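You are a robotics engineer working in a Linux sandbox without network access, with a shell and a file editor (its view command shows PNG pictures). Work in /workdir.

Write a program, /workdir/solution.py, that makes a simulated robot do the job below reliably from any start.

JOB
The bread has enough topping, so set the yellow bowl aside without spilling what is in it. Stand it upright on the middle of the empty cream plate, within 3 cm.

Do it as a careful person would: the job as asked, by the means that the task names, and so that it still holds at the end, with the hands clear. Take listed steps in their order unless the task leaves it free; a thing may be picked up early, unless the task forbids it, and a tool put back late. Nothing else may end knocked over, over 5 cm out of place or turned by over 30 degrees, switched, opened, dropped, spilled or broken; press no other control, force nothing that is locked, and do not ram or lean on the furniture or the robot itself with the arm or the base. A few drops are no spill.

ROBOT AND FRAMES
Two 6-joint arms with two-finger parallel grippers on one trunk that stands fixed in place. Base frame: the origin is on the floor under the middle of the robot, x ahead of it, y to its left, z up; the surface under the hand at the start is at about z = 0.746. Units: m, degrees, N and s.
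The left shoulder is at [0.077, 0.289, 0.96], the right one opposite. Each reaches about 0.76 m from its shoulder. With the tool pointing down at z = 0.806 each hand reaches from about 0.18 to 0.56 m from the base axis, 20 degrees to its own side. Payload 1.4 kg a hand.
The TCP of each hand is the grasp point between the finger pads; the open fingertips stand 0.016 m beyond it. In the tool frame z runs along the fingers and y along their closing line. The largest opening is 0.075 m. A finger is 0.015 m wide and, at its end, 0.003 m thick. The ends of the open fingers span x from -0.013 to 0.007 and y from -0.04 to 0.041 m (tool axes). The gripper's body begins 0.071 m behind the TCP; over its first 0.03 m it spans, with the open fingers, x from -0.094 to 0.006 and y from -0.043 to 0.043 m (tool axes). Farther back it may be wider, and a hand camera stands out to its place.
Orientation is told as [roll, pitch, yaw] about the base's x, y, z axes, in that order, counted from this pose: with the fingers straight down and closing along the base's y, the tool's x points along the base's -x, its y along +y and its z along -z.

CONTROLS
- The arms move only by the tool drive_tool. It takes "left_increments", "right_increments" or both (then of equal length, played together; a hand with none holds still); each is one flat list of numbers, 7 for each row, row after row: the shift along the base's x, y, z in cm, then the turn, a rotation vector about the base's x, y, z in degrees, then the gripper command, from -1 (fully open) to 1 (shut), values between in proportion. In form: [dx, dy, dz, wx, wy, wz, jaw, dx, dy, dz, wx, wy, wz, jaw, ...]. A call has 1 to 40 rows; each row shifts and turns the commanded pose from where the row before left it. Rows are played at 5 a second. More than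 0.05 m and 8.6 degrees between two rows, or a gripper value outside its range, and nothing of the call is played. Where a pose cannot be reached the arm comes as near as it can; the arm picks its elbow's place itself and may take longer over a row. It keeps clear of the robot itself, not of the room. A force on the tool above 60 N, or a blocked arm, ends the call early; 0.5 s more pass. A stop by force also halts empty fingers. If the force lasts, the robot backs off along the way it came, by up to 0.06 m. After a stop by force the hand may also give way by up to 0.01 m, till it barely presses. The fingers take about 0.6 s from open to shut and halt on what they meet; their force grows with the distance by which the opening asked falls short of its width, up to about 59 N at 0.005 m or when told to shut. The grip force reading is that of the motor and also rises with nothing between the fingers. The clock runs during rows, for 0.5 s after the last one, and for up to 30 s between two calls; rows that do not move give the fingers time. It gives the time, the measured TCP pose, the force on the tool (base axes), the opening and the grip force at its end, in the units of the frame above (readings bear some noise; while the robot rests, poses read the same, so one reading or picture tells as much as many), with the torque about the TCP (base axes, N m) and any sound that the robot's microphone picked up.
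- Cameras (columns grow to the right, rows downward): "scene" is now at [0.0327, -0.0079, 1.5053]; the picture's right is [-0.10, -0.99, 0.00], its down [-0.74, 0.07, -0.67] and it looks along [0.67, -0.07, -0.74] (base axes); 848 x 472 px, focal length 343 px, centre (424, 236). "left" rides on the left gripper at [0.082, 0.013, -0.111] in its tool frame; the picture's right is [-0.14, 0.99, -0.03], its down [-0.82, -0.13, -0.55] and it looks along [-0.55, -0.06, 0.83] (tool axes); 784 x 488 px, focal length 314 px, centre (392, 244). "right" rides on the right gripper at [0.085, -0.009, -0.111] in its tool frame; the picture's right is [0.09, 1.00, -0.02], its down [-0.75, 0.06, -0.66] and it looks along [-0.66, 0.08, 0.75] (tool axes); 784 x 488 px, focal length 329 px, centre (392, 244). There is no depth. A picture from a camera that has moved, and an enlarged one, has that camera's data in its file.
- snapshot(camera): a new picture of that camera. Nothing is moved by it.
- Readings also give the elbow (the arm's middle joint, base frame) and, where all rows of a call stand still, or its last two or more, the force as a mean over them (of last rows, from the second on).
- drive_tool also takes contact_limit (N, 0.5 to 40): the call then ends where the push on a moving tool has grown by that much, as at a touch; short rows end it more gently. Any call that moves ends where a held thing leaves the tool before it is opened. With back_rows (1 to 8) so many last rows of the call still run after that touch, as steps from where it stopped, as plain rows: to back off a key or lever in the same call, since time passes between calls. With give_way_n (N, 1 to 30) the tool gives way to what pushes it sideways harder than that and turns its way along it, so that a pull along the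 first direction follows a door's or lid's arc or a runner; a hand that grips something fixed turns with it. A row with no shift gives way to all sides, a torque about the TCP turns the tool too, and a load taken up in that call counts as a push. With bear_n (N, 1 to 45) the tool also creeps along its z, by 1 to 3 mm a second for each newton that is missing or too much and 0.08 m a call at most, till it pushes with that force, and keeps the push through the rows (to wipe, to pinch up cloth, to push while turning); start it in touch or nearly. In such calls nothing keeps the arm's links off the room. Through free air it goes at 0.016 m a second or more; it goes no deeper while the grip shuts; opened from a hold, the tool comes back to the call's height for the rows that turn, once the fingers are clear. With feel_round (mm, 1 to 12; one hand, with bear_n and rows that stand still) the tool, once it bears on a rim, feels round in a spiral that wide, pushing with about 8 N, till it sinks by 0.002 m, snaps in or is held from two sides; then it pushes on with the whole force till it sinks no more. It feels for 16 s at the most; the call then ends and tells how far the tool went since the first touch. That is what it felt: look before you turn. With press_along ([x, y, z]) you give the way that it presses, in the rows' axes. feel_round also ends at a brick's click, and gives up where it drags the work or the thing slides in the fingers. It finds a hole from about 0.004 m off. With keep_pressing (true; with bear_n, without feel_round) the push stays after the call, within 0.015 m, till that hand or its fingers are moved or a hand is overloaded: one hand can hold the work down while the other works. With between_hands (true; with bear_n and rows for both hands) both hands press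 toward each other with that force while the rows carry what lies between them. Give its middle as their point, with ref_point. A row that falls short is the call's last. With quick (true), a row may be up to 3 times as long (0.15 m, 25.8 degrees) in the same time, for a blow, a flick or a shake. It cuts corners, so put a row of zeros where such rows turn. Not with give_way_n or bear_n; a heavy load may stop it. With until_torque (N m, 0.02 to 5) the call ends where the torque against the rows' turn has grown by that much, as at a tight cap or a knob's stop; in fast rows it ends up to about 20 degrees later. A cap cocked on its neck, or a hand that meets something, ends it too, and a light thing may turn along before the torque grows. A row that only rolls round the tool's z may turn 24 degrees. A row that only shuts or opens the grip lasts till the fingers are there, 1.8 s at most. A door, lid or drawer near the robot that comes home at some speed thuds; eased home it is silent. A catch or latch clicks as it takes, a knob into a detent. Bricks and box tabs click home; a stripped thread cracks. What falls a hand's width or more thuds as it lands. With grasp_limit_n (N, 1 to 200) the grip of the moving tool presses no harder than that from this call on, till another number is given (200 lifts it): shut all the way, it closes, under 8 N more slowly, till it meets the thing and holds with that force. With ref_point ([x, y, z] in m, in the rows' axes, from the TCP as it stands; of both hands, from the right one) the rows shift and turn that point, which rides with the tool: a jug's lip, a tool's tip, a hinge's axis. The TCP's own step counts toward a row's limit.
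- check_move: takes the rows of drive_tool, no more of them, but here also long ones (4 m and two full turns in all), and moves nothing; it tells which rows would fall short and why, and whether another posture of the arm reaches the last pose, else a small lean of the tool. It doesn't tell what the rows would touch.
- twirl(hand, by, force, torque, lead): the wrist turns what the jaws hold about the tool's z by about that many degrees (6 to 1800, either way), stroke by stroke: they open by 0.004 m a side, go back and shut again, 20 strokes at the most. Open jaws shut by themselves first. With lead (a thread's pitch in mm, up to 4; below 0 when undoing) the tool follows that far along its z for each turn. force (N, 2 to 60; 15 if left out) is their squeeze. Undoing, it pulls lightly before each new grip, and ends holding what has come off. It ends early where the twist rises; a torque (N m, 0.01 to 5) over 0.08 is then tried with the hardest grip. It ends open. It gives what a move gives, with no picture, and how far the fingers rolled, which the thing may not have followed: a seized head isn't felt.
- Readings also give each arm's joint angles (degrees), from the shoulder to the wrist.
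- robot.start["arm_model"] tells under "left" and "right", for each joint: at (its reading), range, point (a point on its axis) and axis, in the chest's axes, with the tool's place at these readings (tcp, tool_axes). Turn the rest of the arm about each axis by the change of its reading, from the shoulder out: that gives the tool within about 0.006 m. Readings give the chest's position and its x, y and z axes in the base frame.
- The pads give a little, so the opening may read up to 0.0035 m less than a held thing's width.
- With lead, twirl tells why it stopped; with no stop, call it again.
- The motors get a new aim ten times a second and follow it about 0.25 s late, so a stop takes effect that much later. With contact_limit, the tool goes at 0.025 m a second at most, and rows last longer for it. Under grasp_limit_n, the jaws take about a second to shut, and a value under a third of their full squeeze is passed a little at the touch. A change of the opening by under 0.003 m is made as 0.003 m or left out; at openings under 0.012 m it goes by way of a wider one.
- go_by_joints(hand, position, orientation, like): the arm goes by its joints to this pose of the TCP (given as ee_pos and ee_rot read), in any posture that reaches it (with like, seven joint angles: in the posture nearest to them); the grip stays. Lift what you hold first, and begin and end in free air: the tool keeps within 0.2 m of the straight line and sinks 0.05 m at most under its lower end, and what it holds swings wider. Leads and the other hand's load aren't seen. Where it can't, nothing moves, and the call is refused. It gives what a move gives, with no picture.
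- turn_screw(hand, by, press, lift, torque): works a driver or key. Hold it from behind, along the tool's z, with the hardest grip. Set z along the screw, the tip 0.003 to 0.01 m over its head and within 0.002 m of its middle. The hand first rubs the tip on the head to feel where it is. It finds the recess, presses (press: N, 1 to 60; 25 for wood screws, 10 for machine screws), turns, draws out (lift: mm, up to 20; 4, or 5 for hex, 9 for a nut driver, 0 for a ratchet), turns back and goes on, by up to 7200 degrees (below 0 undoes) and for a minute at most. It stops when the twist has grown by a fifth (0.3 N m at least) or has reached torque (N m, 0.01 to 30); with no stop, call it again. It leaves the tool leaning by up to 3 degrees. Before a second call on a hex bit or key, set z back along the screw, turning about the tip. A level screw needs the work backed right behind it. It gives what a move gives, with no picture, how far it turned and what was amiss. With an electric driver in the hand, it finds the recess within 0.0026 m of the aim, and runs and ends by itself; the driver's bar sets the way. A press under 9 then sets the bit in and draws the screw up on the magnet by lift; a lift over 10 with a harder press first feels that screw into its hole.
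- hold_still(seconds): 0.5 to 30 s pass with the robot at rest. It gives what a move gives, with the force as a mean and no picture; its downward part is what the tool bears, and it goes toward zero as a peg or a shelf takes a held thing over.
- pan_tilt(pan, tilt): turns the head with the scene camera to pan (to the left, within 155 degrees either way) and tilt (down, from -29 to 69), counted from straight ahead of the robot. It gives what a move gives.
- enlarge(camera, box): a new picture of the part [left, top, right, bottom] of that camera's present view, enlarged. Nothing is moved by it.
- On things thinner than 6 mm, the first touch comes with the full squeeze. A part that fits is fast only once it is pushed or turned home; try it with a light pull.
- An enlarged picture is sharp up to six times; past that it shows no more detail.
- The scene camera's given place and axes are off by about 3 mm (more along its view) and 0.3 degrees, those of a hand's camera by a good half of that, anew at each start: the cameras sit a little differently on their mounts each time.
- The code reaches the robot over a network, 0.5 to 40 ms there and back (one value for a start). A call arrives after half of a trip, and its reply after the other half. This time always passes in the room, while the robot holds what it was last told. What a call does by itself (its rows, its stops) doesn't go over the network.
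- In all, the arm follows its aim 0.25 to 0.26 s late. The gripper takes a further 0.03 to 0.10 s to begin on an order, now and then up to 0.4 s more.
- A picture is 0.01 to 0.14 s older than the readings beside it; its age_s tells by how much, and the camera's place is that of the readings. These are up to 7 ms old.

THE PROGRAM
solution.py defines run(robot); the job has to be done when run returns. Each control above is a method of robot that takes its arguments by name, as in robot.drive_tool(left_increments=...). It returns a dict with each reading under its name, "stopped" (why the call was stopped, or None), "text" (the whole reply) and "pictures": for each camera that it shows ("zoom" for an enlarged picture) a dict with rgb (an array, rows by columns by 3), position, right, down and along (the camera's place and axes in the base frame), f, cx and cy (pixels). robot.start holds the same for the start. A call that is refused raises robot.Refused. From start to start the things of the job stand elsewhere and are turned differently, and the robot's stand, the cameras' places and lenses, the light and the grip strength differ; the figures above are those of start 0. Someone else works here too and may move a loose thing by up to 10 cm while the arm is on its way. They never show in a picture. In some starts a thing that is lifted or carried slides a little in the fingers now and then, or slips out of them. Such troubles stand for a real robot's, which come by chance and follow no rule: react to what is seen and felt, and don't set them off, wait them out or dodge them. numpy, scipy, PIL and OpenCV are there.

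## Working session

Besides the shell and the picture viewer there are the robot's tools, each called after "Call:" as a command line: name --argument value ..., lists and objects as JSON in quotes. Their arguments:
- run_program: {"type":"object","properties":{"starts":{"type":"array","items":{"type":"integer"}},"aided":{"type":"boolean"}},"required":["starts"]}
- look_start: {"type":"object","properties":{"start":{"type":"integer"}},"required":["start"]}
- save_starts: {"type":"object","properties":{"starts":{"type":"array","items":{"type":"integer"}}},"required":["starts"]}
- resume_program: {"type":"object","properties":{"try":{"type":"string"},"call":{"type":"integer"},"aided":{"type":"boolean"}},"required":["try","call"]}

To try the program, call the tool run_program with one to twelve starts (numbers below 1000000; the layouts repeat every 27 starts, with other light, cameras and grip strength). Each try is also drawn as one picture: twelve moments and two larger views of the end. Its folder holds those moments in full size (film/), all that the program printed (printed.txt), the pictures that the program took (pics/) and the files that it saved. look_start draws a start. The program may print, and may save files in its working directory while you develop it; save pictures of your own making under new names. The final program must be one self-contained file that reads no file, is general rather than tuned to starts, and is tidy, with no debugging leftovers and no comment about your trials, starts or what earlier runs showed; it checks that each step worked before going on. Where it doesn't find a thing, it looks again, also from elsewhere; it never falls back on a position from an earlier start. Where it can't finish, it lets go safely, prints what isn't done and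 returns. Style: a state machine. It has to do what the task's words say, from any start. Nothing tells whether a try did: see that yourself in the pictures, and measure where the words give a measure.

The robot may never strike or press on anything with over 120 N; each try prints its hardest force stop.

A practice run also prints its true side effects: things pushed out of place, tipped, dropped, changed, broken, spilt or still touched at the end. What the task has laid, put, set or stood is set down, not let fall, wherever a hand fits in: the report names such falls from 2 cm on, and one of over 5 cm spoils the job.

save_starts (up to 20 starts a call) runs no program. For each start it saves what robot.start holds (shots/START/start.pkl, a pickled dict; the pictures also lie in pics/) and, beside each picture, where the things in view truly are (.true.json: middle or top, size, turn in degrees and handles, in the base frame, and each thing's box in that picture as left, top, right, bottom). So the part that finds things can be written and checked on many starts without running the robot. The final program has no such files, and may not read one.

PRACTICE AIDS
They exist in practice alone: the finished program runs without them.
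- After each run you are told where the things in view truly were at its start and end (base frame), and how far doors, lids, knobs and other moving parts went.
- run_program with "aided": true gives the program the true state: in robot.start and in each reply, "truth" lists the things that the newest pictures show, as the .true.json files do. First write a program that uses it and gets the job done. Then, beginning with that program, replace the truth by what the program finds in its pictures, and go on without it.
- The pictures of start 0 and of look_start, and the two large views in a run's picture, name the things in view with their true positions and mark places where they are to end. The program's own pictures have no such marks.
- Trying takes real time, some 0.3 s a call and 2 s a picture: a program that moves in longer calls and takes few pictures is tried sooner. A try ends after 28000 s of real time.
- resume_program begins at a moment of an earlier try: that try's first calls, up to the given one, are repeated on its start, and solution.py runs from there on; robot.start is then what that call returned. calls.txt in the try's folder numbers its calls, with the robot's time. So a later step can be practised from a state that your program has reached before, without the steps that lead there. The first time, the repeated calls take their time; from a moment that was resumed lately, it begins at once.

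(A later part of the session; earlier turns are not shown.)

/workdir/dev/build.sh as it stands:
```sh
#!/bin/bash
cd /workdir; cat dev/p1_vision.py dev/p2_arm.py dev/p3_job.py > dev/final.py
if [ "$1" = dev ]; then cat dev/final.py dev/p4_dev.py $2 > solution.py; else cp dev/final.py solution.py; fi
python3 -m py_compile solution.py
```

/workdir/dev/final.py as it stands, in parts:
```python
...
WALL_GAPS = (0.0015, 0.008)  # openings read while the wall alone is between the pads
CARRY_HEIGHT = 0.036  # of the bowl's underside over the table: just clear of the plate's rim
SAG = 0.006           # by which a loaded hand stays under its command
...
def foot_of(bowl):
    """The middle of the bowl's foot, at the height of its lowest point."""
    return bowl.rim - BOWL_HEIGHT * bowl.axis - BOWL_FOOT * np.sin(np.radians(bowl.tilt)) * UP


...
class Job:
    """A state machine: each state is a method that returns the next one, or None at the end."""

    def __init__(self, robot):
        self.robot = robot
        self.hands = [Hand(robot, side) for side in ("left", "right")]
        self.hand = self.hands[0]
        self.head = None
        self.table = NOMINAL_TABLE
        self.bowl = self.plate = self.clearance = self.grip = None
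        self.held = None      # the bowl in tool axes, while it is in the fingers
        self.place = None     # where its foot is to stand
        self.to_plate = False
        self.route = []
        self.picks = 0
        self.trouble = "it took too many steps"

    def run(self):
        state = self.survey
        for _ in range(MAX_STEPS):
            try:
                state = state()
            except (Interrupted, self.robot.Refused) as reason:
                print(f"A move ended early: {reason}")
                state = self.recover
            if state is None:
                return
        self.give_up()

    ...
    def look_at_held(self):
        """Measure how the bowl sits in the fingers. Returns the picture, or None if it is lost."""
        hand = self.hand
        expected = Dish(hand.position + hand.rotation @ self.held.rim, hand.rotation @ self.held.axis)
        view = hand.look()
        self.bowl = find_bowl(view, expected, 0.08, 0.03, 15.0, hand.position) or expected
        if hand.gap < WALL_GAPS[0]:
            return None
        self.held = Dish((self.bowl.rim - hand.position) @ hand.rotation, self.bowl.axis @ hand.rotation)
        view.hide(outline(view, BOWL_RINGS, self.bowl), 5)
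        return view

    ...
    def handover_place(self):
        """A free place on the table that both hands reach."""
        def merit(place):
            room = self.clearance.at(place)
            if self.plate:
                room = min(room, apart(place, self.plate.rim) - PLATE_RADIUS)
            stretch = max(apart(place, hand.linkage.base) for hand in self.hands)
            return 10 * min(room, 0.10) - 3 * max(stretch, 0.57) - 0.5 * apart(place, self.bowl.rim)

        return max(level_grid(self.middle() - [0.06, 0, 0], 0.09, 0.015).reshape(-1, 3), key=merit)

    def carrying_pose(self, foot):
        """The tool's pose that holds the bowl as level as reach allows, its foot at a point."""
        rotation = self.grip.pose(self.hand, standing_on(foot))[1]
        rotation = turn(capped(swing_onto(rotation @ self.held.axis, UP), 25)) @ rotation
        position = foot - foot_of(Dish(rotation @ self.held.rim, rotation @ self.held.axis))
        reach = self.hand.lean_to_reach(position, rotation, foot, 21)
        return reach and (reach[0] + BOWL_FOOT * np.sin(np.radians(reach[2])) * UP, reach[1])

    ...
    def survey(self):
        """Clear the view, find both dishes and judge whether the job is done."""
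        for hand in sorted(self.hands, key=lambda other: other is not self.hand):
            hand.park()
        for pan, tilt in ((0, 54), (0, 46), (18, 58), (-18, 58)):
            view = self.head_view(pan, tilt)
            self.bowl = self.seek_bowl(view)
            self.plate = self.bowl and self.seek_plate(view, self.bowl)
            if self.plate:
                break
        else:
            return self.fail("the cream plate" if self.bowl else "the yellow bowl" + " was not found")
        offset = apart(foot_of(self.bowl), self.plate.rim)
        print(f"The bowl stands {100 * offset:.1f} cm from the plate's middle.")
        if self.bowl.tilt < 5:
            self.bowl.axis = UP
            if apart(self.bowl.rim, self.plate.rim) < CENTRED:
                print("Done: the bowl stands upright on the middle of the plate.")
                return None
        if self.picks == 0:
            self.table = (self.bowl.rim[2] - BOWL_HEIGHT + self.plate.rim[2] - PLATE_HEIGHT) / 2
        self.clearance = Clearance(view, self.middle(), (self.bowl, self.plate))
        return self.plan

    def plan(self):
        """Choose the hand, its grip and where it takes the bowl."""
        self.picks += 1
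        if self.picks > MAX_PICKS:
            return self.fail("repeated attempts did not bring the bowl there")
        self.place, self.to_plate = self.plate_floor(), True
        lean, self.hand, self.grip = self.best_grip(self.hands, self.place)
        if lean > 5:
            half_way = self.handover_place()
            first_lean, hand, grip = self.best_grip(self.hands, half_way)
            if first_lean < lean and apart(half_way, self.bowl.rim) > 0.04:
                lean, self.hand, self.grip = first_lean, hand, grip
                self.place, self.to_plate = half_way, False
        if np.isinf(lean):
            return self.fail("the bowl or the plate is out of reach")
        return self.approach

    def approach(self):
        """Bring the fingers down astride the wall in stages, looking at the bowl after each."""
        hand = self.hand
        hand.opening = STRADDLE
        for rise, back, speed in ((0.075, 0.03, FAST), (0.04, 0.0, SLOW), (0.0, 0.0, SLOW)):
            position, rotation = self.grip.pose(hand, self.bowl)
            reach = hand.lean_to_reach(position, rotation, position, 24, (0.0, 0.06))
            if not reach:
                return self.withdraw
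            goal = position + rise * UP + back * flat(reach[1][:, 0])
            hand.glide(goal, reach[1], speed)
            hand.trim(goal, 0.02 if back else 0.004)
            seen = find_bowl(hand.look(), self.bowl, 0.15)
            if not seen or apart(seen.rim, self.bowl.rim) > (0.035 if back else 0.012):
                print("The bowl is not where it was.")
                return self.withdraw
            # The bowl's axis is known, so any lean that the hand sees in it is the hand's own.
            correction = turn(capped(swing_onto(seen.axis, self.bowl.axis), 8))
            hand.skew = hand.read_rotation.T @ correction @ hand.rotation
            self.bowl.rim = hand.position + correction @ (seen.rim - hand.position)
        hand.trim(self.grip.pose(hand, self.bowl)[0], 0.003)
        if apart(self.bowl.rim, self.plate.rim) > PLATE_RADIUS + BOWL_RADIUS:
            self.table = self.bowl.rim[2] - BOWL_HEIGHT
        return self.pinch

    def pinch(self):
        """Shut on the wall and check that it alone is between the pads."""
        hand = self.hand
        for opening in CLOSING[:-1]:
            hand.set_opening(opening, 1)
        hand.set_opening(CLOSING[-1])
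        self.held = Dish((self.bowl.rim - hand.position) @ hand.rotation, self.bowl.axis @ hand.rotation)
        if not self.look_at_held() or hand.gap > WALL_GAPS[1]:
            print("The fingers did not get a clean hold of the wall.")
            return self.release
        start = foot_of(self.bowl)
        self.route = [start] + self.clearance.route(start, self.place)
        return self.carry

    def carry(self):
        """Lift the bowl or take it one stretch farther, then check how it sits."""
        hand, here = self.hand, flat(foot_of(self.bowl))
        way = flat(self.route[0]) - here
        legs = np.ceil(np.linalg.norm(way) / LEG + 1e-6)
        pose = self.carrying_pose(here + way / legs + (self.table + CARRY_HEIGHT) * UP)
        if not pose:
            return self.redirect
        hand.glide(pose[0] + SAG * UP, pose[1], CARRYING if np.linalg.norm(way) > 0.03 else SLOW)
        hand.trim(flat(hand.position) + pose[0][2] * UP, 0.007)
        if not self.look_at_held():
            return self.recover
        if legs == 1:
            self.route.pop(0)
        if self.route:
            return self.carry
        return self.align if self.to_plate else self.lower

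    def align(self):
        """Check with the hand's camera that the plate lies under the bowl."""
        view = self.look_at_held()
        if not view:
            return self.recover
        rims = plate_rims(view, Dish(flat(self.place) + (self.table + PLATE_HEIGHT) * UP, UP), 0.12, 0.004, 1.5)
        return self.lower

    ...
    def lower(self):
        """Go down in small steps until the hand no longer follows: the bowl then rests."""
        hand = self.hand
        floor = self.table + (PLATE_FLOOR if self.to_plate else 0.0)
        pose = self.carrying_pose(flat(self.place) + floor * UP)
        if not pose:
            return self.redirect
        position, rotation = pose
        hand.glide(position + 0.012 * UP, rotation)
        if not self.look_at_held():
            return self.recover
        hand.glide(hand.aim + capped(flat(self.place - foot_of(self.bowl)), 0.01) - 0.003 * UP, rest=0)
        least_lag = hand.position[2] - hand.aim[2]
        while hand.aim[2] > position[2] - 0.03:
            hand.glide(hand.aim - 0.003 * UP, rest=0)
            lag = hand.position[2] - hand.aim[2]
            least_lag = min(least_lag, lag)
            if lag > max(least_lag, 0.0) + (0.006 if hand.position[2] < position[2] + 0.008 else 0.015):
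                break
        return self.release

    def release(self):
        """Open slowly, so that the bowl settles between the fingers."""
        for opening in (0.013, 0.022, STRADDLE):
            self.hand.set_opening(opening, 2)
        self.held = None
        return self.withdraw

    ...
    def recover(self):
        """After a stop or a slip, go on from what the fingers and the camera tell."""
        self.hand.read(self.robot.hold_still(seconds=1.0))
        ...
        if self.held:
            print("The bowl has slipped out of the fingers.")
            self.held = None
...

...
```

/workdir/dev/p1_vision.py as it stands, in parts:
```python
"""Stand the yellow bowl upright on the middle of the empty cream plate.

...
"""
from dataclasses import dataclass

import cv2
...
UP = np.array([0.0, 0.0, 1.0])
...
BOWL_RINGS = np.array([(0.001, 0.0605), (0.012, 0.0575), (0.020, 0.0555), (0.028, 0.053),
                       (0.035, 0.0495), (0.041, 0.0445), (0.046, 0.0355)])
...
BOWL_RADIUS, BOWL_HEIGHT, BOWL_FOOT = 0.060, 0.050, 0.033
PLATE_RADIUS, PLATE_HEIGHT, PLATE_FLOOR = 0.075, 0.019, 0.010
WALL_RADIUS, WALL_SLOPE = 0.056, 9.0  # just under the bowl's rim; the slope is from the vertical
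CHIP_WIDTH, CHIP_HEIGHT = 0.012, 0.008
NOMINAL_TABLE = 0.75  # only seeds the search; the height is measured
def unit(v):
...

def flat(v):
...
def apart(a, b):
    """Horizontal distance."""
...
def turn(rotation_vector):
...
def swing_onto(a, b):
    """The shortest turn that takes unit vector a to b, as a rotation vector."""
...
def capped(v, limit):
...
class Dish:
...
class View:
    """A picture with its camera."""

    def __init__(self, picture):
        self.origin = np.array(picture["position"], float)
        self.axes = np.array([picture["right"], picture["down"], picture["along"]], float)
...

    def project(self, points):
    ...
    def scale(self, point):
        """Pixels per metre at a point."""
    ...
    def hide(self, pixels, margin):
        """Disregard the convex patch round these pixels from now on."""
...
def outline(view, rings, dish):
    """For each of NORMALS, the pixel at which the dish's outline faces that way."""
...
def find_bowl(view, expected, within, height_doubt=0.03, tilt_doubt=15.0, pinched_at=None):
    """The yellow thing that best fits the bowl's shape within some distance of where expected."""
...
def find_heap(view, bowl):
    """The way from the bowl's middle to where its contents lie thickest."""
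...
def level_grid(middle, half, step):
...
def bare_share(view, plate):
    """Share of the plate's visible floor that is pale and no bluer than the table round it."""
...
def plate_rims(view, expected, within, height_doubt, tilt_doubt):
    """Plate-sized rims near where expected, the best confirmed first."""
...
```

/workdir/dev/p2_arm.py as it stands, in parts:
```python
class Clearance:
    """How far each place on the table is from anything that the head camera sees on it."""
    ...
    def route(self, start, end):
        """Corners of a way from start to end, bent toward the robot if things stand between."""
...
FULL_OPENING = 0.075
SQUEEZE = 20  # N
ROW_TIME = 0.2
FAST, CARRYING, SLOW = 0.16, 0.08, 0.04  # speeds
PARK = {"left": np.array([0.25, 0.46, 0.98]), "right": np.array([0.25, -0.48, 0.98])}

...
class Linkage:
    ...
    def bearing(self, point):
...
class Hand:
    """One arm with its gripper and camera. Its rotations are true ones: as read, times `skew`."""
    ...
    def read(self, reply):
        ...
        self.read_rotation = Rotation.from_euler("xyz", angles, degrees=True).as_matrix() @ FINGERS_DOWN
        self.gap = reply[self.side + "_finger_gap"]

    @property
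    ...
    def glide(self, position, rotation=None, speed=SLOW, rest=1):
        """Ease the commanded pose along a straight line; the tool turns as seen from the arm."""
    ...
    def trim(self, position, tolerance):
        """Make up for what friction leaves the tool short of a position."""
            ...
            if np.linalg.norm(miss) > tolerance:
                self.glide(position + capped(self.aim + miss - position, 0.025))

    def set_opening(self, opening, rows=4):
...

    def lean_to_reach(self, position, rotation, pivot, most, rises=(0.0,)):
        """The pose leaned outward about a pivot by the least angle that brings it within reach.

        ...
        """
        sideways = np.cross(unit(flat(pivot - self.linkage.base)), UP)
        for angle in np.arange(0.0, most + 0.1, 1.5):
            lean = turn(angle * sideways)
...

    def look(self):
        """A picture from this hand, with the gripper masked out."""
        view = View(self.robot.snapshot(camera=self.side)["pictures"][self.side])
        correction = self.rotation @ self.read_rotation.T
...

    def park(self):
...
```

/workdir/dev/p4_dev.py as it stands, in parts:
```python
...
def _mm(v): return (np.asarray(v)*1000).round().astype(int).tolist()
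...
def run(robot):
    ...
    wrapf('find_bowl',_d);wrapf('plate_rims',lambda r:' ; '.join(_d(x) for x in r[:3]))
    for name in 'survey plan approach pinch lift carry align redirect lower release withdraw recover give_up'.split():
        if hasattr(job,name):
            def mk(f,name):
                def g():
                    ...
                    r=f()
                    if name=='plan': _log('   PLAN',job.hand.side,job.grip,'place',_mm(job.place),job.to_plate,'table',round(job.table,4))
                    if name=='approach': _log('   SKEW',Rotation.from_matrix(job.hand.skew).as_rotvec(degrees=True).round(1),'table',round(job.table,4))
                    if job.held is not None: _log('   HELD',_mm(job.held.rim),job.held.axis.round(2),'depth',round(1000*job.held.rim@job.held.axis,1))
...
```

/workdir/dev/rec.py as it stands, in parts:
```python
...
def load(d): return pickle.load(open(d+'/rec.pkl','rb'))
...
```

```bash
cd /workdir && cp dev/p3_job.py dev/p3_old.py.txt && python3 - <<'E'
import re
p='dev/p1_vision.py';s=open(p).read()
s=s.replace("WALL_RADIUS, WALL_SLOPE = 0.056, 9.0  # just under the bowl's rim; the slope is from the vertical","WALL_RADIUS, WALL_SLOPE = 0.055, 11.5  # where the bowl is pinched; the slope is from the vertical")
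s=s.replace("from dataclasses import dataclass\n","from contextlib import suppress\nfrom dataclasses import dataclass, replace\nfrom itertools import product\n")
s=s.replace('''    def __init__(self, picture):
        self.origin''','''    def __init__(self, picture, camera=None):
        self.camera = camera
        self.origin''')
open(p,'w').write(s)
p='dev/p2_arm.py';s=open(p).read()
s=s.replace("SQUEEZE = 20  # N","SQUEEZE = 30  # N")
s=s.replace('''        self.gap = reply[self.side + "_finger_gap"]
''','''        self.gap = reply[self.side + "_finger_gap"]
''')
s=s.replace("self.glide(position + capped(self.aim + miss - position, 0.025))","self.glide(position + capped(self.aim + 0.8 * miss - position, 0.025))")
s=s.replace('''    def lean_to_reach(self, position, rotation, pivot, most, rises=(0.0,)):''','''    def lean_to_reach(self, position, rotation, pivot, rises=(0.0,)):''')
s=s.replace("for angle in np.arange(0.0, most + 0.1, 1.5):","for angle in (0, 2, 4, 7, 11, 16, 22):")
s=s.replace('''view = View(self.robot.snapshot(camera=self.side)["pictures"][self.side])''','''view = View(self.robot.snapshot(camera=self.side)["pictures"][self.side], self.side)''')
open(p,'w').write(s)
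E
cat > dev/p3_job.py <<'E'


# ---------------------------------------------------------------- the job

PINCH_DEPTH = 0.015   # of the TCP under the rim: deep, yet clear of the chips on the bowl's floor
STRADDLE = 0.031      # opening with which the fingers pass the wall
WALL_GAPS = (0.002, 0.010)  # openings read while the wall alone is between the pads
CARRY_HEIGHT = 0.036  # of the bowl's underside over the table: just clear of the plate's rim
CLEAR_HEIGHT = 0.125  # of the TCP over the table, where the fingers pass above the bowl
SAG = 0.006           # by which a loaded hand stays under its command
LEG = 0.14            # longest stretch carried without a look at the bowl
CENTRED, ALLOWED = 0.021, 0.030
MAX_PICKS, MAX_STEPS = 9, 200


@dataclass
class Grip:
    """A way to pinch the wall on the half of the bowl that faces the arm."""
    side: int      # 1: to the right of the point nearest the arm, -1: to the left of it
    around: float  # how far round the rim from that point
    swing: float   # lean of the hand back along the wall, which adds reach

    def pose(self, hand, bowl):
        tilt = turn(swing_onto(UP, bowl.axis))
        frame = tilt @ turn((hand.linkage.bearing(bowl.rim) + 180 + self.side * self.around) * UP)
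        astride = -np.array([[0, self.side, 0], [self.side, 0, 0], [0, 0, 1.0]])
        rotation = frame @ turn([0, WALL_SLOPE, 0]) @ astride @ turn([0, -self.swing, 0])
        return bowl.rim + frame @ [WALL_RADIUS, 0, -PINCH_DEPTH], rotation

    def stretched(self):
        """The same hold, with the bowl turned so that the arm reaches farthest."""
        return replace(self, around=self.swing)


def foot_of(bowl):
    """The middle of the bowl's foot, at the height of its lowest point."""
    return bowl.rim - BOWL_HEIGHT * bowl.axis - BOWL_FOOT * np.sin(np.radians(bowl.tilt)) * UP


def standing_on(place):
    return Dish(place + BOWL_HEIGHT * UP, UP)


def lean_needed(hand, grip, bowl):
    position, rotation = grip.pose(hand, bowl)
    reach = hand.lean_to_reach(position, rotation, position, (0.0, 0.05))
    return reach[2] if reach else np.inf


class Job:
    """A state machine: each state is a method that returns the next one, or None at the end."""

    def __init__(self, robot):
        self.robot = robot
        self.hands = [Hand(robot, side) for side in ("left", "right")]
        self.hand = self.hands[0]
        self.head = None
        self.table = NOMINAL_TABLE
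        self.bowl = self.heap = self.plate = self.clearance = self.grip = None
        self.held = None      # the bowl in tool axes, while it is in the fingers
        self.origin = None    # where its foot stood
        self.place = None     # where its foot is to stand
        self.to_plate = False
        self.route = []
        self.picks = 0
        self.trouble = "it took too many steps"

    def run(self):
        state = self.survey
        for _ in range(MAX_STEPS):
            try:
                state = state()
            except (Interrupted, self.robot.Refused) as reason:
                print(f"A move ended early: {reason}")
                state = self.recover
            if state is None:
                return
        self.give_up()

    def over_table(self, point, height):
        return flat(point) + (self.table + height) * UP

    # -- looking

    def lookouts(self):
        """Pictures of the table: by the head in several directions, then by each hand."""
        for head in ((0, 54), (0, 46), (18, 58), (-18, 58)):
            if self.head != head:
                self.robot.pan_tilt(pan=head[0], tilt=head[1])
                self.head = head
            yield View(self.robot.snapshot(camera="scene")["pictures"]["scene"], "scene")

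    def close_up(self, view, point):
        half = min(0.13 * view.scale(point) / view.size[1], 0.5) * view.size
        middle = np.clip(view.project(point), half, view.size - half)
        box = [int(value) for value in (*(middle - half), *(middle + half))]
        return View(self.robot.enlarge(camera=view.camera, box=box)["pictures"]["zoom"])

    def seek_bowl(self, view):
        rough = find_bowl(view, Dish(self.over_table(SHARED, BOWL_HEIGHT), UP), 0.6, 0.003, 3.0)
        close = rough and self.close_up(view, rough.rim)
        bowl = rough and find_bowl(close, rough, 0.08, 0.05)
        if bowl:
            self.bowl, self.heap = bowl, find_heap(close, bowl)
        return bowl

    def seek_plate(self, view):
        view.hide(outline(view, BOWL_RINGS, self.bowl), 1)
        rims = plate_rims(view, Dish(self.over_table(SHARED, PLATE_HEIGHT), UP), 0.55, 0.003, 1.0)
        guesses = [(rim, 0.04) for rim in rims if bare_share(view, rim) > 0.85]
        under_bowl = (Dish(self.over_table(self.bowl.rim, PLATE_HEIGHT), UP), 0.14)
        for guess, within in guesses + [under_bowl]:
            close = self.close_up(view, guess.rim)
            close.hide(outline(close, BOWL_RINGS, self.bowl), 4)
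            for plate in plate_rims(close, guess, within, 0.01, 1.0):
                if plate.seen > 0.7 * plate.showing:
                    self.plate = plate
                    return plate
        return None

    def look_at_held(self):
        """Measure how the bowl sits in the fingers. Returns the picture, or None if it is lost."""
        hand = self.hand
        if hand.gap < WALL_GAPS[0]:
            return None
        expected = Dish(hand.position + hand.rotation @ self.held.rim, hand.rotation @ self.held.axis)
        view = hand.look()
        self.bowl = find_bowl(view, expected, 0.08, 0.03, 15.0, hand.position) or expected
        self.note_hold()
        view.hide(outline(view, BOWL_RINGS, self.bowl), 5)
        return view

    def note_hold(self):
        hand = self.hand
        self.held = Dish((self.bowl.rim - hand.position) @ hand.rotation, self.bowl.axis @ hand.rotation)

    # -- planning

    def room_at(self, point):
        return min(self.clearance.at(point), apart(point, self.plate.rim) - PLATE_RADIUS)

    def best_grip(self, bowl, heap, place):
        """The least awkward way to take a bowl to a place: its cost, the hand and the grip."""
        best = (np.inf, self.hand, None)
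        for hand, side, swing in product(self.hands, (1, -1), (15, 22, 28)):
            least = 0.7 * lean_needed(hand, Grip(side, 0, swing).stretched(), standing_on(place))
            least += ((swing - 15) / 8) ** 2 + 3 * apart(bowl.rim, hand.linkage.base)
            for around in range(0, 91, 15):
                grip = Grip(side, around, swing)
                position = grip.pose(hand, bowl)[0]
                cost = least + 0.01 * abs(around - swing) + 8 * (self.room_at(position) < 0.025)
                if heap.any():
                    angle = np.linalg.norm(swing_onto(unit(flat(position - bowl.rim)), unit(heap)))
                    cost += (max(110 - angle, 0) / 20) ** 2
                if cost < best[0]:
                    cost += 2 * lean_needed(hand, grip, bowl)
                if cost < best[0]:
                    best = (cost, hand, grip)
        return best

    def handover_place(self):
        """A free place on the table that both hands reach."""
        def merit(place):
            stretch = max(apart(place, hand.linkage.base) for hand in self.hands)
            return 10 * min(self.room_at(place), 0.10) - 3 * max(stretch, 0.54) - 0.5 * apart(place, self.bowl.rim)

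        return max(level_grid(self.over_table(SHARED, 0.0), 0.09, 0.015).reshape(-1, 3), key=merit)

    def head_for(self, place, to_plate):
        """Lay the route from where the bowl is: straight up, then across."""
        self.place, self.to_plate = place, to_plate
        start = foot_of(self.bowl)
        self.route = [start] + self.clearance.route(start, place)
        return self.carry

    def carrying_pose(self, foot):
        """The tool's pose that holds the bowl as level as reach allows, its foot at a point."""
        rotation = self.grip.pose(self.hand, standing_on(foot))[1]
        rotation = turn(capped(swing_onto(rotation @ self.held.axis, UP), 25)) @ rotation
        position = foot - foot_of(Dish(rotation @ self.held.rim, rotation @ self.held.axis))
        reach = self.hand.lean_to_reach(position, rotation, foot)
        return reach and (reach[0] + BOWL_FOOT * np.sin(np.radians(reach[2])) * UP, reach[1])

    # -- states

    def survey(self):
        """Clear the view, find both dishes and judge whether the job is done."""
        for hand in sorted(self.hands, key=lambda other: other is not self.hand):
            hand.park()
        missing = "the yellow bowl"
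        for view in self.lookouts():
            if self.seek_bowl(view):
                missing = "the cream plate"
                if self.seek_plate(view):
                    break
        else:
            return self.fail(missing + " was not found")
        offset = apart(foot_of(self.bowl), self.plate.rim)
        print(f"The bowl stands {100 * offset:.1f} cm from the plate's middle.")
        if self.bowl.tilt < 5:
            self.bowl.axis = UP
            if apart(self.bowl.rim, self.plate.rim) < (CENTRED if self.picks < MAX_PICKS - 3 else ALLOWED):
                print("Done: the bowl stands upright on the middle of the plate.")
                return None
        if self.picks == 0:
            self.table = (self.bowl.rim[2] - BOWL_HEIGHT + self.plate.rim[2] - PLATE_HEIGHT) / 2
        self.clearance = Clearance(view, self.over_table(SHARED, 0.0), (self.bowl, self.plate))
        return self.plan

    def plan(self):
        """Choose the hand, its grip and where it takes the bowl."""
        self.picks += 1
        if self.picks > MAX_PICKS:
            return self.fail("repeated attempts did not bring it there")
        goal, half_way = self.over_table(self.plate.rim, PLATE_FLOOR), self.handover_place()
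        direct = self.best_grip(self.bowl, self.heap, goal)
        first = self.best_grip(self.bowl, self.heap, half_way)
        second = self.best_grip(standing_on(half_way), np.zeros(3), goal)
        self.to_plate = direct[0] <= first[0] + second[0] + 2
        self.place, (cost, self.hand, self.grip) = (goal, direct) if self.to_plate else (half_way, first)
        return self.approach if np.isfinite(cost) else self.fail("it or the plate is out of reach")

    def approach(self):
        """Bring the fingers down astride the wall in stages, looking at the bowl after each."""
        hand = self.hand
        hand.opening = STRADDLE
        for back, speed, tolerance in ((0.085, FAST, 0.02), (0.048, SLOW, 0.004), (0.0, SLOW, 0.004)):
            position, rotation = self.grip.pose(hand, self.bowl)
            reach = hand.lean_to_reach(position, rotation, position, (0.0, 0.05))
            if not reach:
                return self.withdraw
            goal = position - back * reach[1][:, 2]
            hand.glide(goal, reach[1], speed)
            hand.trim(goal, tolerance)
            seen = find_bowl(hand.look(), self.bowl, 0.15)
            if not seen or apart(seen.rim, self.bowl.rim) > 0.008 + 1.4 * tolerance:
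                print("The bowl is not where it was.")
                return self.withdraw
            # The bowl's axis is known, so any lean that the hand sees in it is the hand's own.
            correction = turn(capped(swing_onto(seen.axis, self.bowl.axis), 8))
            hand.skew = hand.read_rotation.T @ correction @ hand.rotation
            self.bowl.rim = hand.position + correction @ (seen.rim - hand.position)
        hand.trim(self.grip.pose(hand, self.bowl)[0], 0.003)
        if apart(self.bowl.rim, self.plate.rim) > PLATE_RADIUS + BOWL_RADIUS:
            self.table = self.bowl.rim[2] - BOWL_HEIGHT
        return self.pinch

    def pinch(self):
        """Shut gently on the wall and check that it alone is between the pads."""
        for opening, rows in ((0.021, 1), (0.013, 1), (0.0, 4)):
            self.hand.set_opening(opening, rows)
        self.note_hold()
        if not self.look_at_held() or self.hand.gap > WALL_GAPS[1]:
            print("The fingers did not get a clean hold of the wall.")
            return self.release
        self.origin = foot_of(self.bowl)
        return self.head_for(self.place, self.to_plate)

    def carry(self):
        """Lift the bowl or take it one stretch farther, then check how it sits."""
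        hand, here = self.hand, foot_of(self.bowl)
        way = flat(self.route[0] - here)
        legs = np.ceil(np.linalg.norm(way) / LEG + 1e-6)
        across = np.linalg.norm(way) > 0.04
        if across:
            self.grip = self.grip.stretched()
        pose = self.carrying_pose(self.over_table(here + way / legs, CARRY_HEIGHT))
        if not pose:
            return self.redirect
        hand.glide(pose[0] + SAG * UP, pose[1], CARRYING if across else SLOW)
        hand.trim(flat(hand.position) + pose[0][2] * UP, 0.007)
        if not self.look_at_held():
            return self.recover
        if legs == 1:
            self.route.pop(0)
        if self.route:
            return self.carry
        return self.align if self.to_plate else self.lower

    def align(self):
        """Check with the hand's camera that the plate lies under the bowl."""
        view = self.look_at_held()
        if not view:
            return self.recover
        rims = plate_rims(view, Dish(self.over_table(self.place, PLATE_HEIGHT), UP), 0.12, 0.004, 1.5)
        close = self.close_up(next(self.lookouts()), self.plate.rim)
        rims = plate_rims(close, self.plate, 0.12, 0.004, 1.0)
        return self.lower

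    def redirect(self):
        """Take the bowl back to where it stood, to look at the table afresh."""
        if apart(self.place, self.origin) < 0.001:
            return self.lower
        return self.head_for(self.origin, False)

    def lower(self):
        """Bring the bowl to just above its place and centre it there."""
        hand = self.hand
        on_plate = apart(self.place, self.plate.rim) < PLATE_RADIUS
        pose = self.carrying_pose(self.over_table(self.place, on_plate * PLATE_FLOOR + 0.012))
        if pose:
            hand.glide(*pose)
            if not self.look_at_held():
                return self.recover
            hand.glide(hand.aim + capped(flat(self.place - foot_of(self.bowl)), 0.01) - 0.003 * UP, rest=0)
        return self.touch_down

    def touch_down(self):
        """Go down in small steps until the hand no longer follows: the bowl then rests."""
        hand = self.hand
        foot = foot_of(Dish(hand.rotation @ self.held.rim, hand.rotation @ self.held.axis))
        heights = [hand.position[2]]
        while hand.aim[2] + foot[2] > self.table - 0.03:
            hand.glide(hand.aim - 0.003 * UP, rest=0)
            heights.append(hand.position[2])
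            lag = heights[-1] - hand.aim[2]
            if lag > 0.018 or (lag > 0.010 and len(heights) > 2 and heights[-3] - heights[-1] < 0.002):
                break
        hand.glide(flat(hand.aim) + (hand.position[2] - 0.003) * UP, rest=0)
        return self.release

    def release(self):
        """Open slowly, so that the bowl settles between the fingers."""
        hand = self.hand
        self.bowl, self.held = Dish(hand.position + hand.rotation @ self.held.rim, UP), None
        for opening in (0.013, 0.021, STRADDLE):
            hand.set_opening(opening, 2)
        return self.withdraw

    def withdraw(self):
        """Back off along the fingers, with the wall kept midway between them."""
        hand = self.hand
        rise = self.table + CLEAR_HEIGHT - hand.position[2]
        if rise > 0.035:
            start, out = hand.position, -hand.rotation[:, 2]
            bowl = find_bowl(hand.look(), self.bowl, 0.05)
            if bowl:
                spoke = flat(start - bowl.rim)
                start = start + capped(WALL_RADIUS * unit(spoke) - spoke, 0.008)
            hand.glide(start + 0.008 * out + SAG * UP, rest=0)
            hand.glide(start + 0.035 * out + SAG * UP, rest=0)
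        if rise > 0:
            hand.glide(self.over_table(hand.aim, CLEAR_HEIGHT), speed=CARRYING, rest=0)
        return self.survey

    def recover(self):
        """After a stop or a slip, go on from what the fingers and the camera tell."""
        self.hand.set_opening(self.hand.opening)
        if self.held and self.look_at_held():
            return self.head_for(self.place, self.to_plate)
        if self.held:
            print("The bowl has slipped out of the fingers.")
            self.held = None
        return self.withdraw

    def fail(self, trouble):
        self.trouble = trouble
        return self.give_up

    def give_up(self):
        """Set down what is held, clear the hand and tell what is left undone."""
        letting_go = [self.touch_down, self.release] if self.held else []
        for step in letting_go + [self.withdraw, self.hand.park]:
            with suppress(Interrupted, self.robot.Refused):
                step()
        print(f"Not done: the bowl is not confirmed on the middle of the plate; {self.trouble}.")


def run(robot):
    Job(robot).run()
E
python3 - <<'E'
p='/workdir/dev/p2_arm.py';s=open(p).read()
s=s.replace('PARK = {','SHARED = np.array([0.49, 0.0, 0.0])  # the middle of the area that both arms reach\nPARK = {')
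open(p,'w').write(s)
p='/workdir/dev/p4_dev.py';s=open(p).read()
s=s.replace("lower release","lower touch_down release").replace("'table',round(job.table,4))\n                    if name=='approach'","'table',round(job.table,4),'heap',_mm(job.heap))\n                    if name=='approach'")
open(p,'w').write(s)
E
dev/build.sh dev && python3 - <<'E'
import sys,pickle,time,json,glob;sys.path.insert(0,'/workdir/dev')
import numpy as np, final as F
class R: pass
class C:
    def at(s,p): return min(p[0]-0.33,0.66-p[0]+0.2)
for st in range(14):
    r=R();r.start=pickle.load(open(f'/workdir/shots/{st}/start.pkl','rb'))
    T=json.load(open(glob.glob(f'/workdir/shots/{st}/**/*scene*.true.json',recursive=True)[0]));T=T if isinstance(T,list) else T['things']
    b=[np.array(t['centre']) for t in T if t['name']=='yellow bowl'][0];p=[np.array(t['centre']) for t in T if t['name']=='plate'][0]
    ch=np.array([t['centre'] for t in T if 'chip' in t['name'] and F.apart(t['centre'],b)<0.06]).reshape(-1,3)
    j=F.Job(r);j.table=b[2]-0.025;j.bowl=F.Dish(b+0.025*F.UP,F.UP);j.plate=F.Dish(p+0.0095*F.UP,F.UP);j.clearance=C()
    j.heap=F.flat(ch[ch[:,2].argmax()]-b) if len(ch) else np.array([-.03,0.01,0])
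    t=time.time();j.plan();print(st,j.hand.side,j.grip,j.to_plate,j.place.round(2),'heap',round(np.degrees(np.arctan2(j.heap[1],j.heap[0]))),round(time.time()-t,1))
E
```

```text
0 right Grip(side=-1, around=0, swing=22) True [0.6  0.01 0.76] heap 80 3.2
1 left Grip(side=1, around=15, swing=15) True [0.55 0.2  0.76] heap -82 0.4
2 right Grip(side=1, around=30, swing=15) False [ 0.43 -0.09  0.74] heap 111 3.0
3 right Grip(side=1, around=15, swing=15) False [ 0.48 -0.04  0.75] heap 77 1.8
4 right Grip(side=1, around=45, swing=15) False [ 0.43 -0.09  0.75] heap 133 1.1
5 left Grip(side=1, around=30, swing=22) True [0.53 0.23 0.76] heap 82 0.8
6 right Grip(side=1, around=30, swing=22) True [0.6  0.02 0.76] heap 98 3.2
7 right Grip(side=1, around=15, swing=15) False [ 0.43 -0.09  0.75] heap -43 3.4
8 left Grip(side=1, around=15, swing=15) True [0.56 0.16 0.76] heap -8 0.3
9 right Grip(side=1, around=75, swing=15) False [ 0.48 -0.04  0.75] heap 162 2.8
10 right Grip(side=1, around=45, swing=15) False [ 0.48 -0.04  0.75] heap 141 1.1
11 right Grip(side=1, around=15, swing=15) False [ 0.44 -0.08  0.76] heap 106 0.6
12 right Grip(side=1, around=15, swing=15) False [ 0.43 -0.09  0.76] heap -44 3.3
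13 left Grip(side=1, around=15, swing=15) True [0.59 0.19 0.75] heap -60 0.5
```

```bash
cd /workdir && sed -i 's/10 \* min(self.room_at(place), 0.10)/10 * min(self.room_at(place), 0.11)/' dev/p3_job.py && dev/build.sh dev
```

```text
(no output)
```

Call:
run_program --starts '[0,1,2,5]' --aided true

```text
start 0: the program ran to its end; ended at 72 s after 51 calls; force stops 0; side effects: none; picture: runs/024_start0/film.png
truly, at the start (base frame, m): yellow bowl middle [0.645, -0.184, 0.771], turned 133.0 degrees; plate middle [0.603, 0.014, 0.756], turned -97.0 degrees; chocolate chip middle [0.651, -0.15, 0.769], turned -162.0 degrees; chocolate chip middle [0.652, -0.16, 0.765], turned -70.0 degrees; chocolate chip middle [0.65, -0.202, 0.755], turned 133.0 degrees
truly, at the end (base frame, m): yellow bowl middle [0.602, 0.014, 0.781], turned 161.0 degrees; plate middle [0.603, 0.014, 0.756], turned -97.0 degrees
The bowl stands 20.3 cm from the plate's middle.
The bowl stands 0.4 cm from the plate's middle.
Done: the bowl stands upright on the middle of the plate.

start 1: the program ran to its end; ended at 59 s after 75 calls; force stops 0; side effects: none; picture: runs/024_start1/film.png
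truly, at the start (base frame, m): yellow bowl middle [0.433, -0.141, 0.776], turned -28.0 degrees; plate middle [0.545, 0.195, 0.761], turned 9.0 degrees; chocolate chip middle [0.424, -0.179, 0.768], turned -65.0 degrees; chocolate chip middle [0.438, -0.175, 0.774], turned 36.0 degrees; chocolate chip middle [0.426, -0.171, 0.765], turned 43.0 degrees; chocolate chip middle [0.431, -0.176, 0.762], turned -147.0 degrees; chocolate chip middle [0.434, -0.167, 0.77], turned 128.0 degrees; chocolate chip middle [0.419, -0.166, 0.761], turned -124.0 degrees; chocolate chip middle [0.41, -0.16, 0.761], turned 11.0 degrees; chocolate chip middle [0.423, -0.125, 0.761], turned -28.0 degrees; chocolate chip middle [0.445, -0.171, 0.761], turned -108.0 degrees; chocolate chip middle [0.441, -0.125, 0.761], turned -88.0 degrees; chocolate chip middle [0.436, -0.163, 0.76], turned -69.0 degrees; chocolate chip middle [0.411, -0.148, 0.761], turned 37.0 degrees; chocolate chip middle [0.448, -0.161, 0.764], turned -143.0 degrees; chocolate chip middle [0.437, -0.155, 0.761], turned 30.0 degrees
truly, at the end (base frame, m): yellow bowl middle [0.433, -0.141, 0.776], turned -28.0 degrees; plate middle [0.545, 0.195, 0.761], turned 9.0 degrees; pink bowl middle [0.568, 0.655, 0.776], turned -69.0 degrees; chocolate chip middle [0.441, -0.138, 0.761], turned -32.0 degrees; chocolate chip middle [0.423, -0.125, 0.761], turned -28.0 degrees
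The bowl stands 35.4 cm from the plate's middle.
A move ended early: row 10 steps farther than a row can; nothing moved
The bowl stands 35.3 cm from the plate's middle.
The bowl is not where it was.
The bowl stands 35.3 cm from the plate's middle.
The bowl is not where it was.
The bowl stands 35.3 cm from the plate's middle.
The bowl is not where it was.
The bowl stands 35.3 cm from the plate's middle.
The bowl is not where it was.
The bowl stands 35.4 cm from the plate's middle.
The bowl is not where it was.
The bowl stands 35.4 cm from the plate's middle.
The bowl is not where it was.
The bowl stands 35.3 cm from the plate's middle.
The bowl is not where it was.
The bowl stands 35.3 cm from the plate's middle.
The bowl is not where it was.
The bowl stands 35.4 cm from the plate's middle.
Not done: the bowl is not confirmed on the middle of the plate; repeated attempts did not bring it there.

start 2: the program ran to its end; ended at 101 s after 106 calls; force stops 0; side effects: none; picture: runs/024_start2/film.png
truly, at the start (base frame, m): yellow bowl middle [0.523, -0.219, 0.766], turned -74.0 degrees; plate middle [0.571, 0.198, 0.751], turned 83.0 degrees; chocolate chip middle [0.531, -0.223, 0.75], turned -78.0 degrees; chocolate chip middle [0.541, -0.214, 0.751], turned -134.0 degrees; chocolate chip middle [0.512, -0.19, 0.752], turned -18.0 degrees; chocolate chip middle [0.528, -0.201, 0.75], turned -74.0 degrees
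truly, at the end (base frame, m): yellow bowl middle [0.435, -0.088, 0.766], turned 11.0 degrees; plate middle [0.571, 0.198, 0.751], turned 83.0 degrees
The bowl stands 41.9 cm from the plate's middle.
The bowl stands 31.5 cm from the plate's middle.
A move ended early: row 10 steps farther than a row can; nothing moved
The bowl stands 31.5 cm from the plate's middle.
The bowl is not where it was.
The bowl stands 31.5 cm from the plate's middle.
The bowl is not where it was.
The bowl stands 31.5 cm from the plate's middle.
The bowl is not where it was.
The bowl stands 31.6 cm from the plate's middle.
The bowl is not where it was.
The bowl stands 31.5 cm from the plate's middle.
The bowl is not where it was.
The bowl stands 31.6 cm from the plate's middle.
The bowl is not where it was.
The bowl stands 31.6 cm from the plate's middle.
The bowl is not where it was.
The bowl stands 31.6 cm from the plate's middle.
Not done: the bowl is not confirmed on the middle of the plate; repeated attempts did not bring it there.

start 5: the program ran to its end; ended at 113 s after 91 calls; force stops 0; side effects: none; picture: runs/024_start5/film.png
truly, at the start (base frame, m): yellow bowl middle [0.516, -0.127, 0.777], turned 135.0 degrees; plate middle [0.529, 0.233, 0.762], turned 14.0 degrees; chocolate chip middle [0.521, -0.093, 0.775], turned -160.0 degrees; chocolate chip middle [0.519, -0.091, 0.765], turned -44.0 degrees; chocolate chip middle [0.507, -0.104, 0.765], turned 21.0 degrees; chocolate chip middle [0.503, -0.14, 0.762], turned 76.0 degrees; chocolate chip middle [0.522, -0.103, 0.771], turned -69.0 degrees; chocolate chip middle [0.535, -0.094, 0.769], turned 98.0 degrees; chocolate chip middle [0.519, -0.105, 0.762], turned 95.0 degrees;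 chocolate chip middle [0.521, -0.146, 0.762], turned 135.0 degrees; chocolate chip middle [0.515, -0.113, 0.762], turned -167.0 degrees; chocolate chip middle [0.536, -0.107, 0.762], turned 40.0 degrees; chocolate chip middle [0.54, -0.147, 0.763], turned -168.0 degrees; chocolate chip middle [0.52, -0.126, 0.762], turned 47.0 degrees; chocolate chip middle [0.538, -0.127, 0.762], turned -160.0 degrees
truly, at the end (base frame, m): yellow bowl middle [0.532, 0.232, 0.788], turned 106.0 degrees; plate middle [0.529, 0.233, 0.762], turned 14.0 degrees; chocolate chip middle [0.521, 0.248, 0.772], turned 61.0 degrees; chocolate chip middle [0.533, 0.257, 0.772], turned 171.0 degrees; chocolate chip middle [0.531, 0.245, 0.774], turned 14.0 degrees; chocolate chip middle [0.514, 0.225, 0.772], turned 38.0 degrees; chocolate chip middle [0.524, 0.233, 0.772], turned 95.0 degrees; chocolate chip middle [0.544, 0.254, 0.772], turned 13.0 degrees; chocolate chip middle [0.535, 0.237, 0.772], turned 153.0 degrees; chocolate chip middle [0.541, 0.244, 0.773], turned 63.0 degrees; chocolate chip middle [0.551, 0.257, 0.773], turned -62.0 degrees; chocolate chip middle [0.552, 0.247, 0.772], turned -60.0 degrees; chocolate chip middle [0.536, 0.226, 0.772], turned 1.0 degrees; chocolate chip middle [0.526, 0.212, 0.772], turned 105.0 degrees; chocolate chip middle [0.552, 0.238, 0.773], turned -143.0 degrees; chocolate chip middle [0.562, 0.248, 0.774], turned 29.0 degrees
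The bowl stands 36.0 cm from the plate's middle.
The bowl stands 29.9 cm from the plate's middle.
The bowl stands 0.4 cm from the plate's middle.
Done: the bowl stands upright on the middle of the plate.
```

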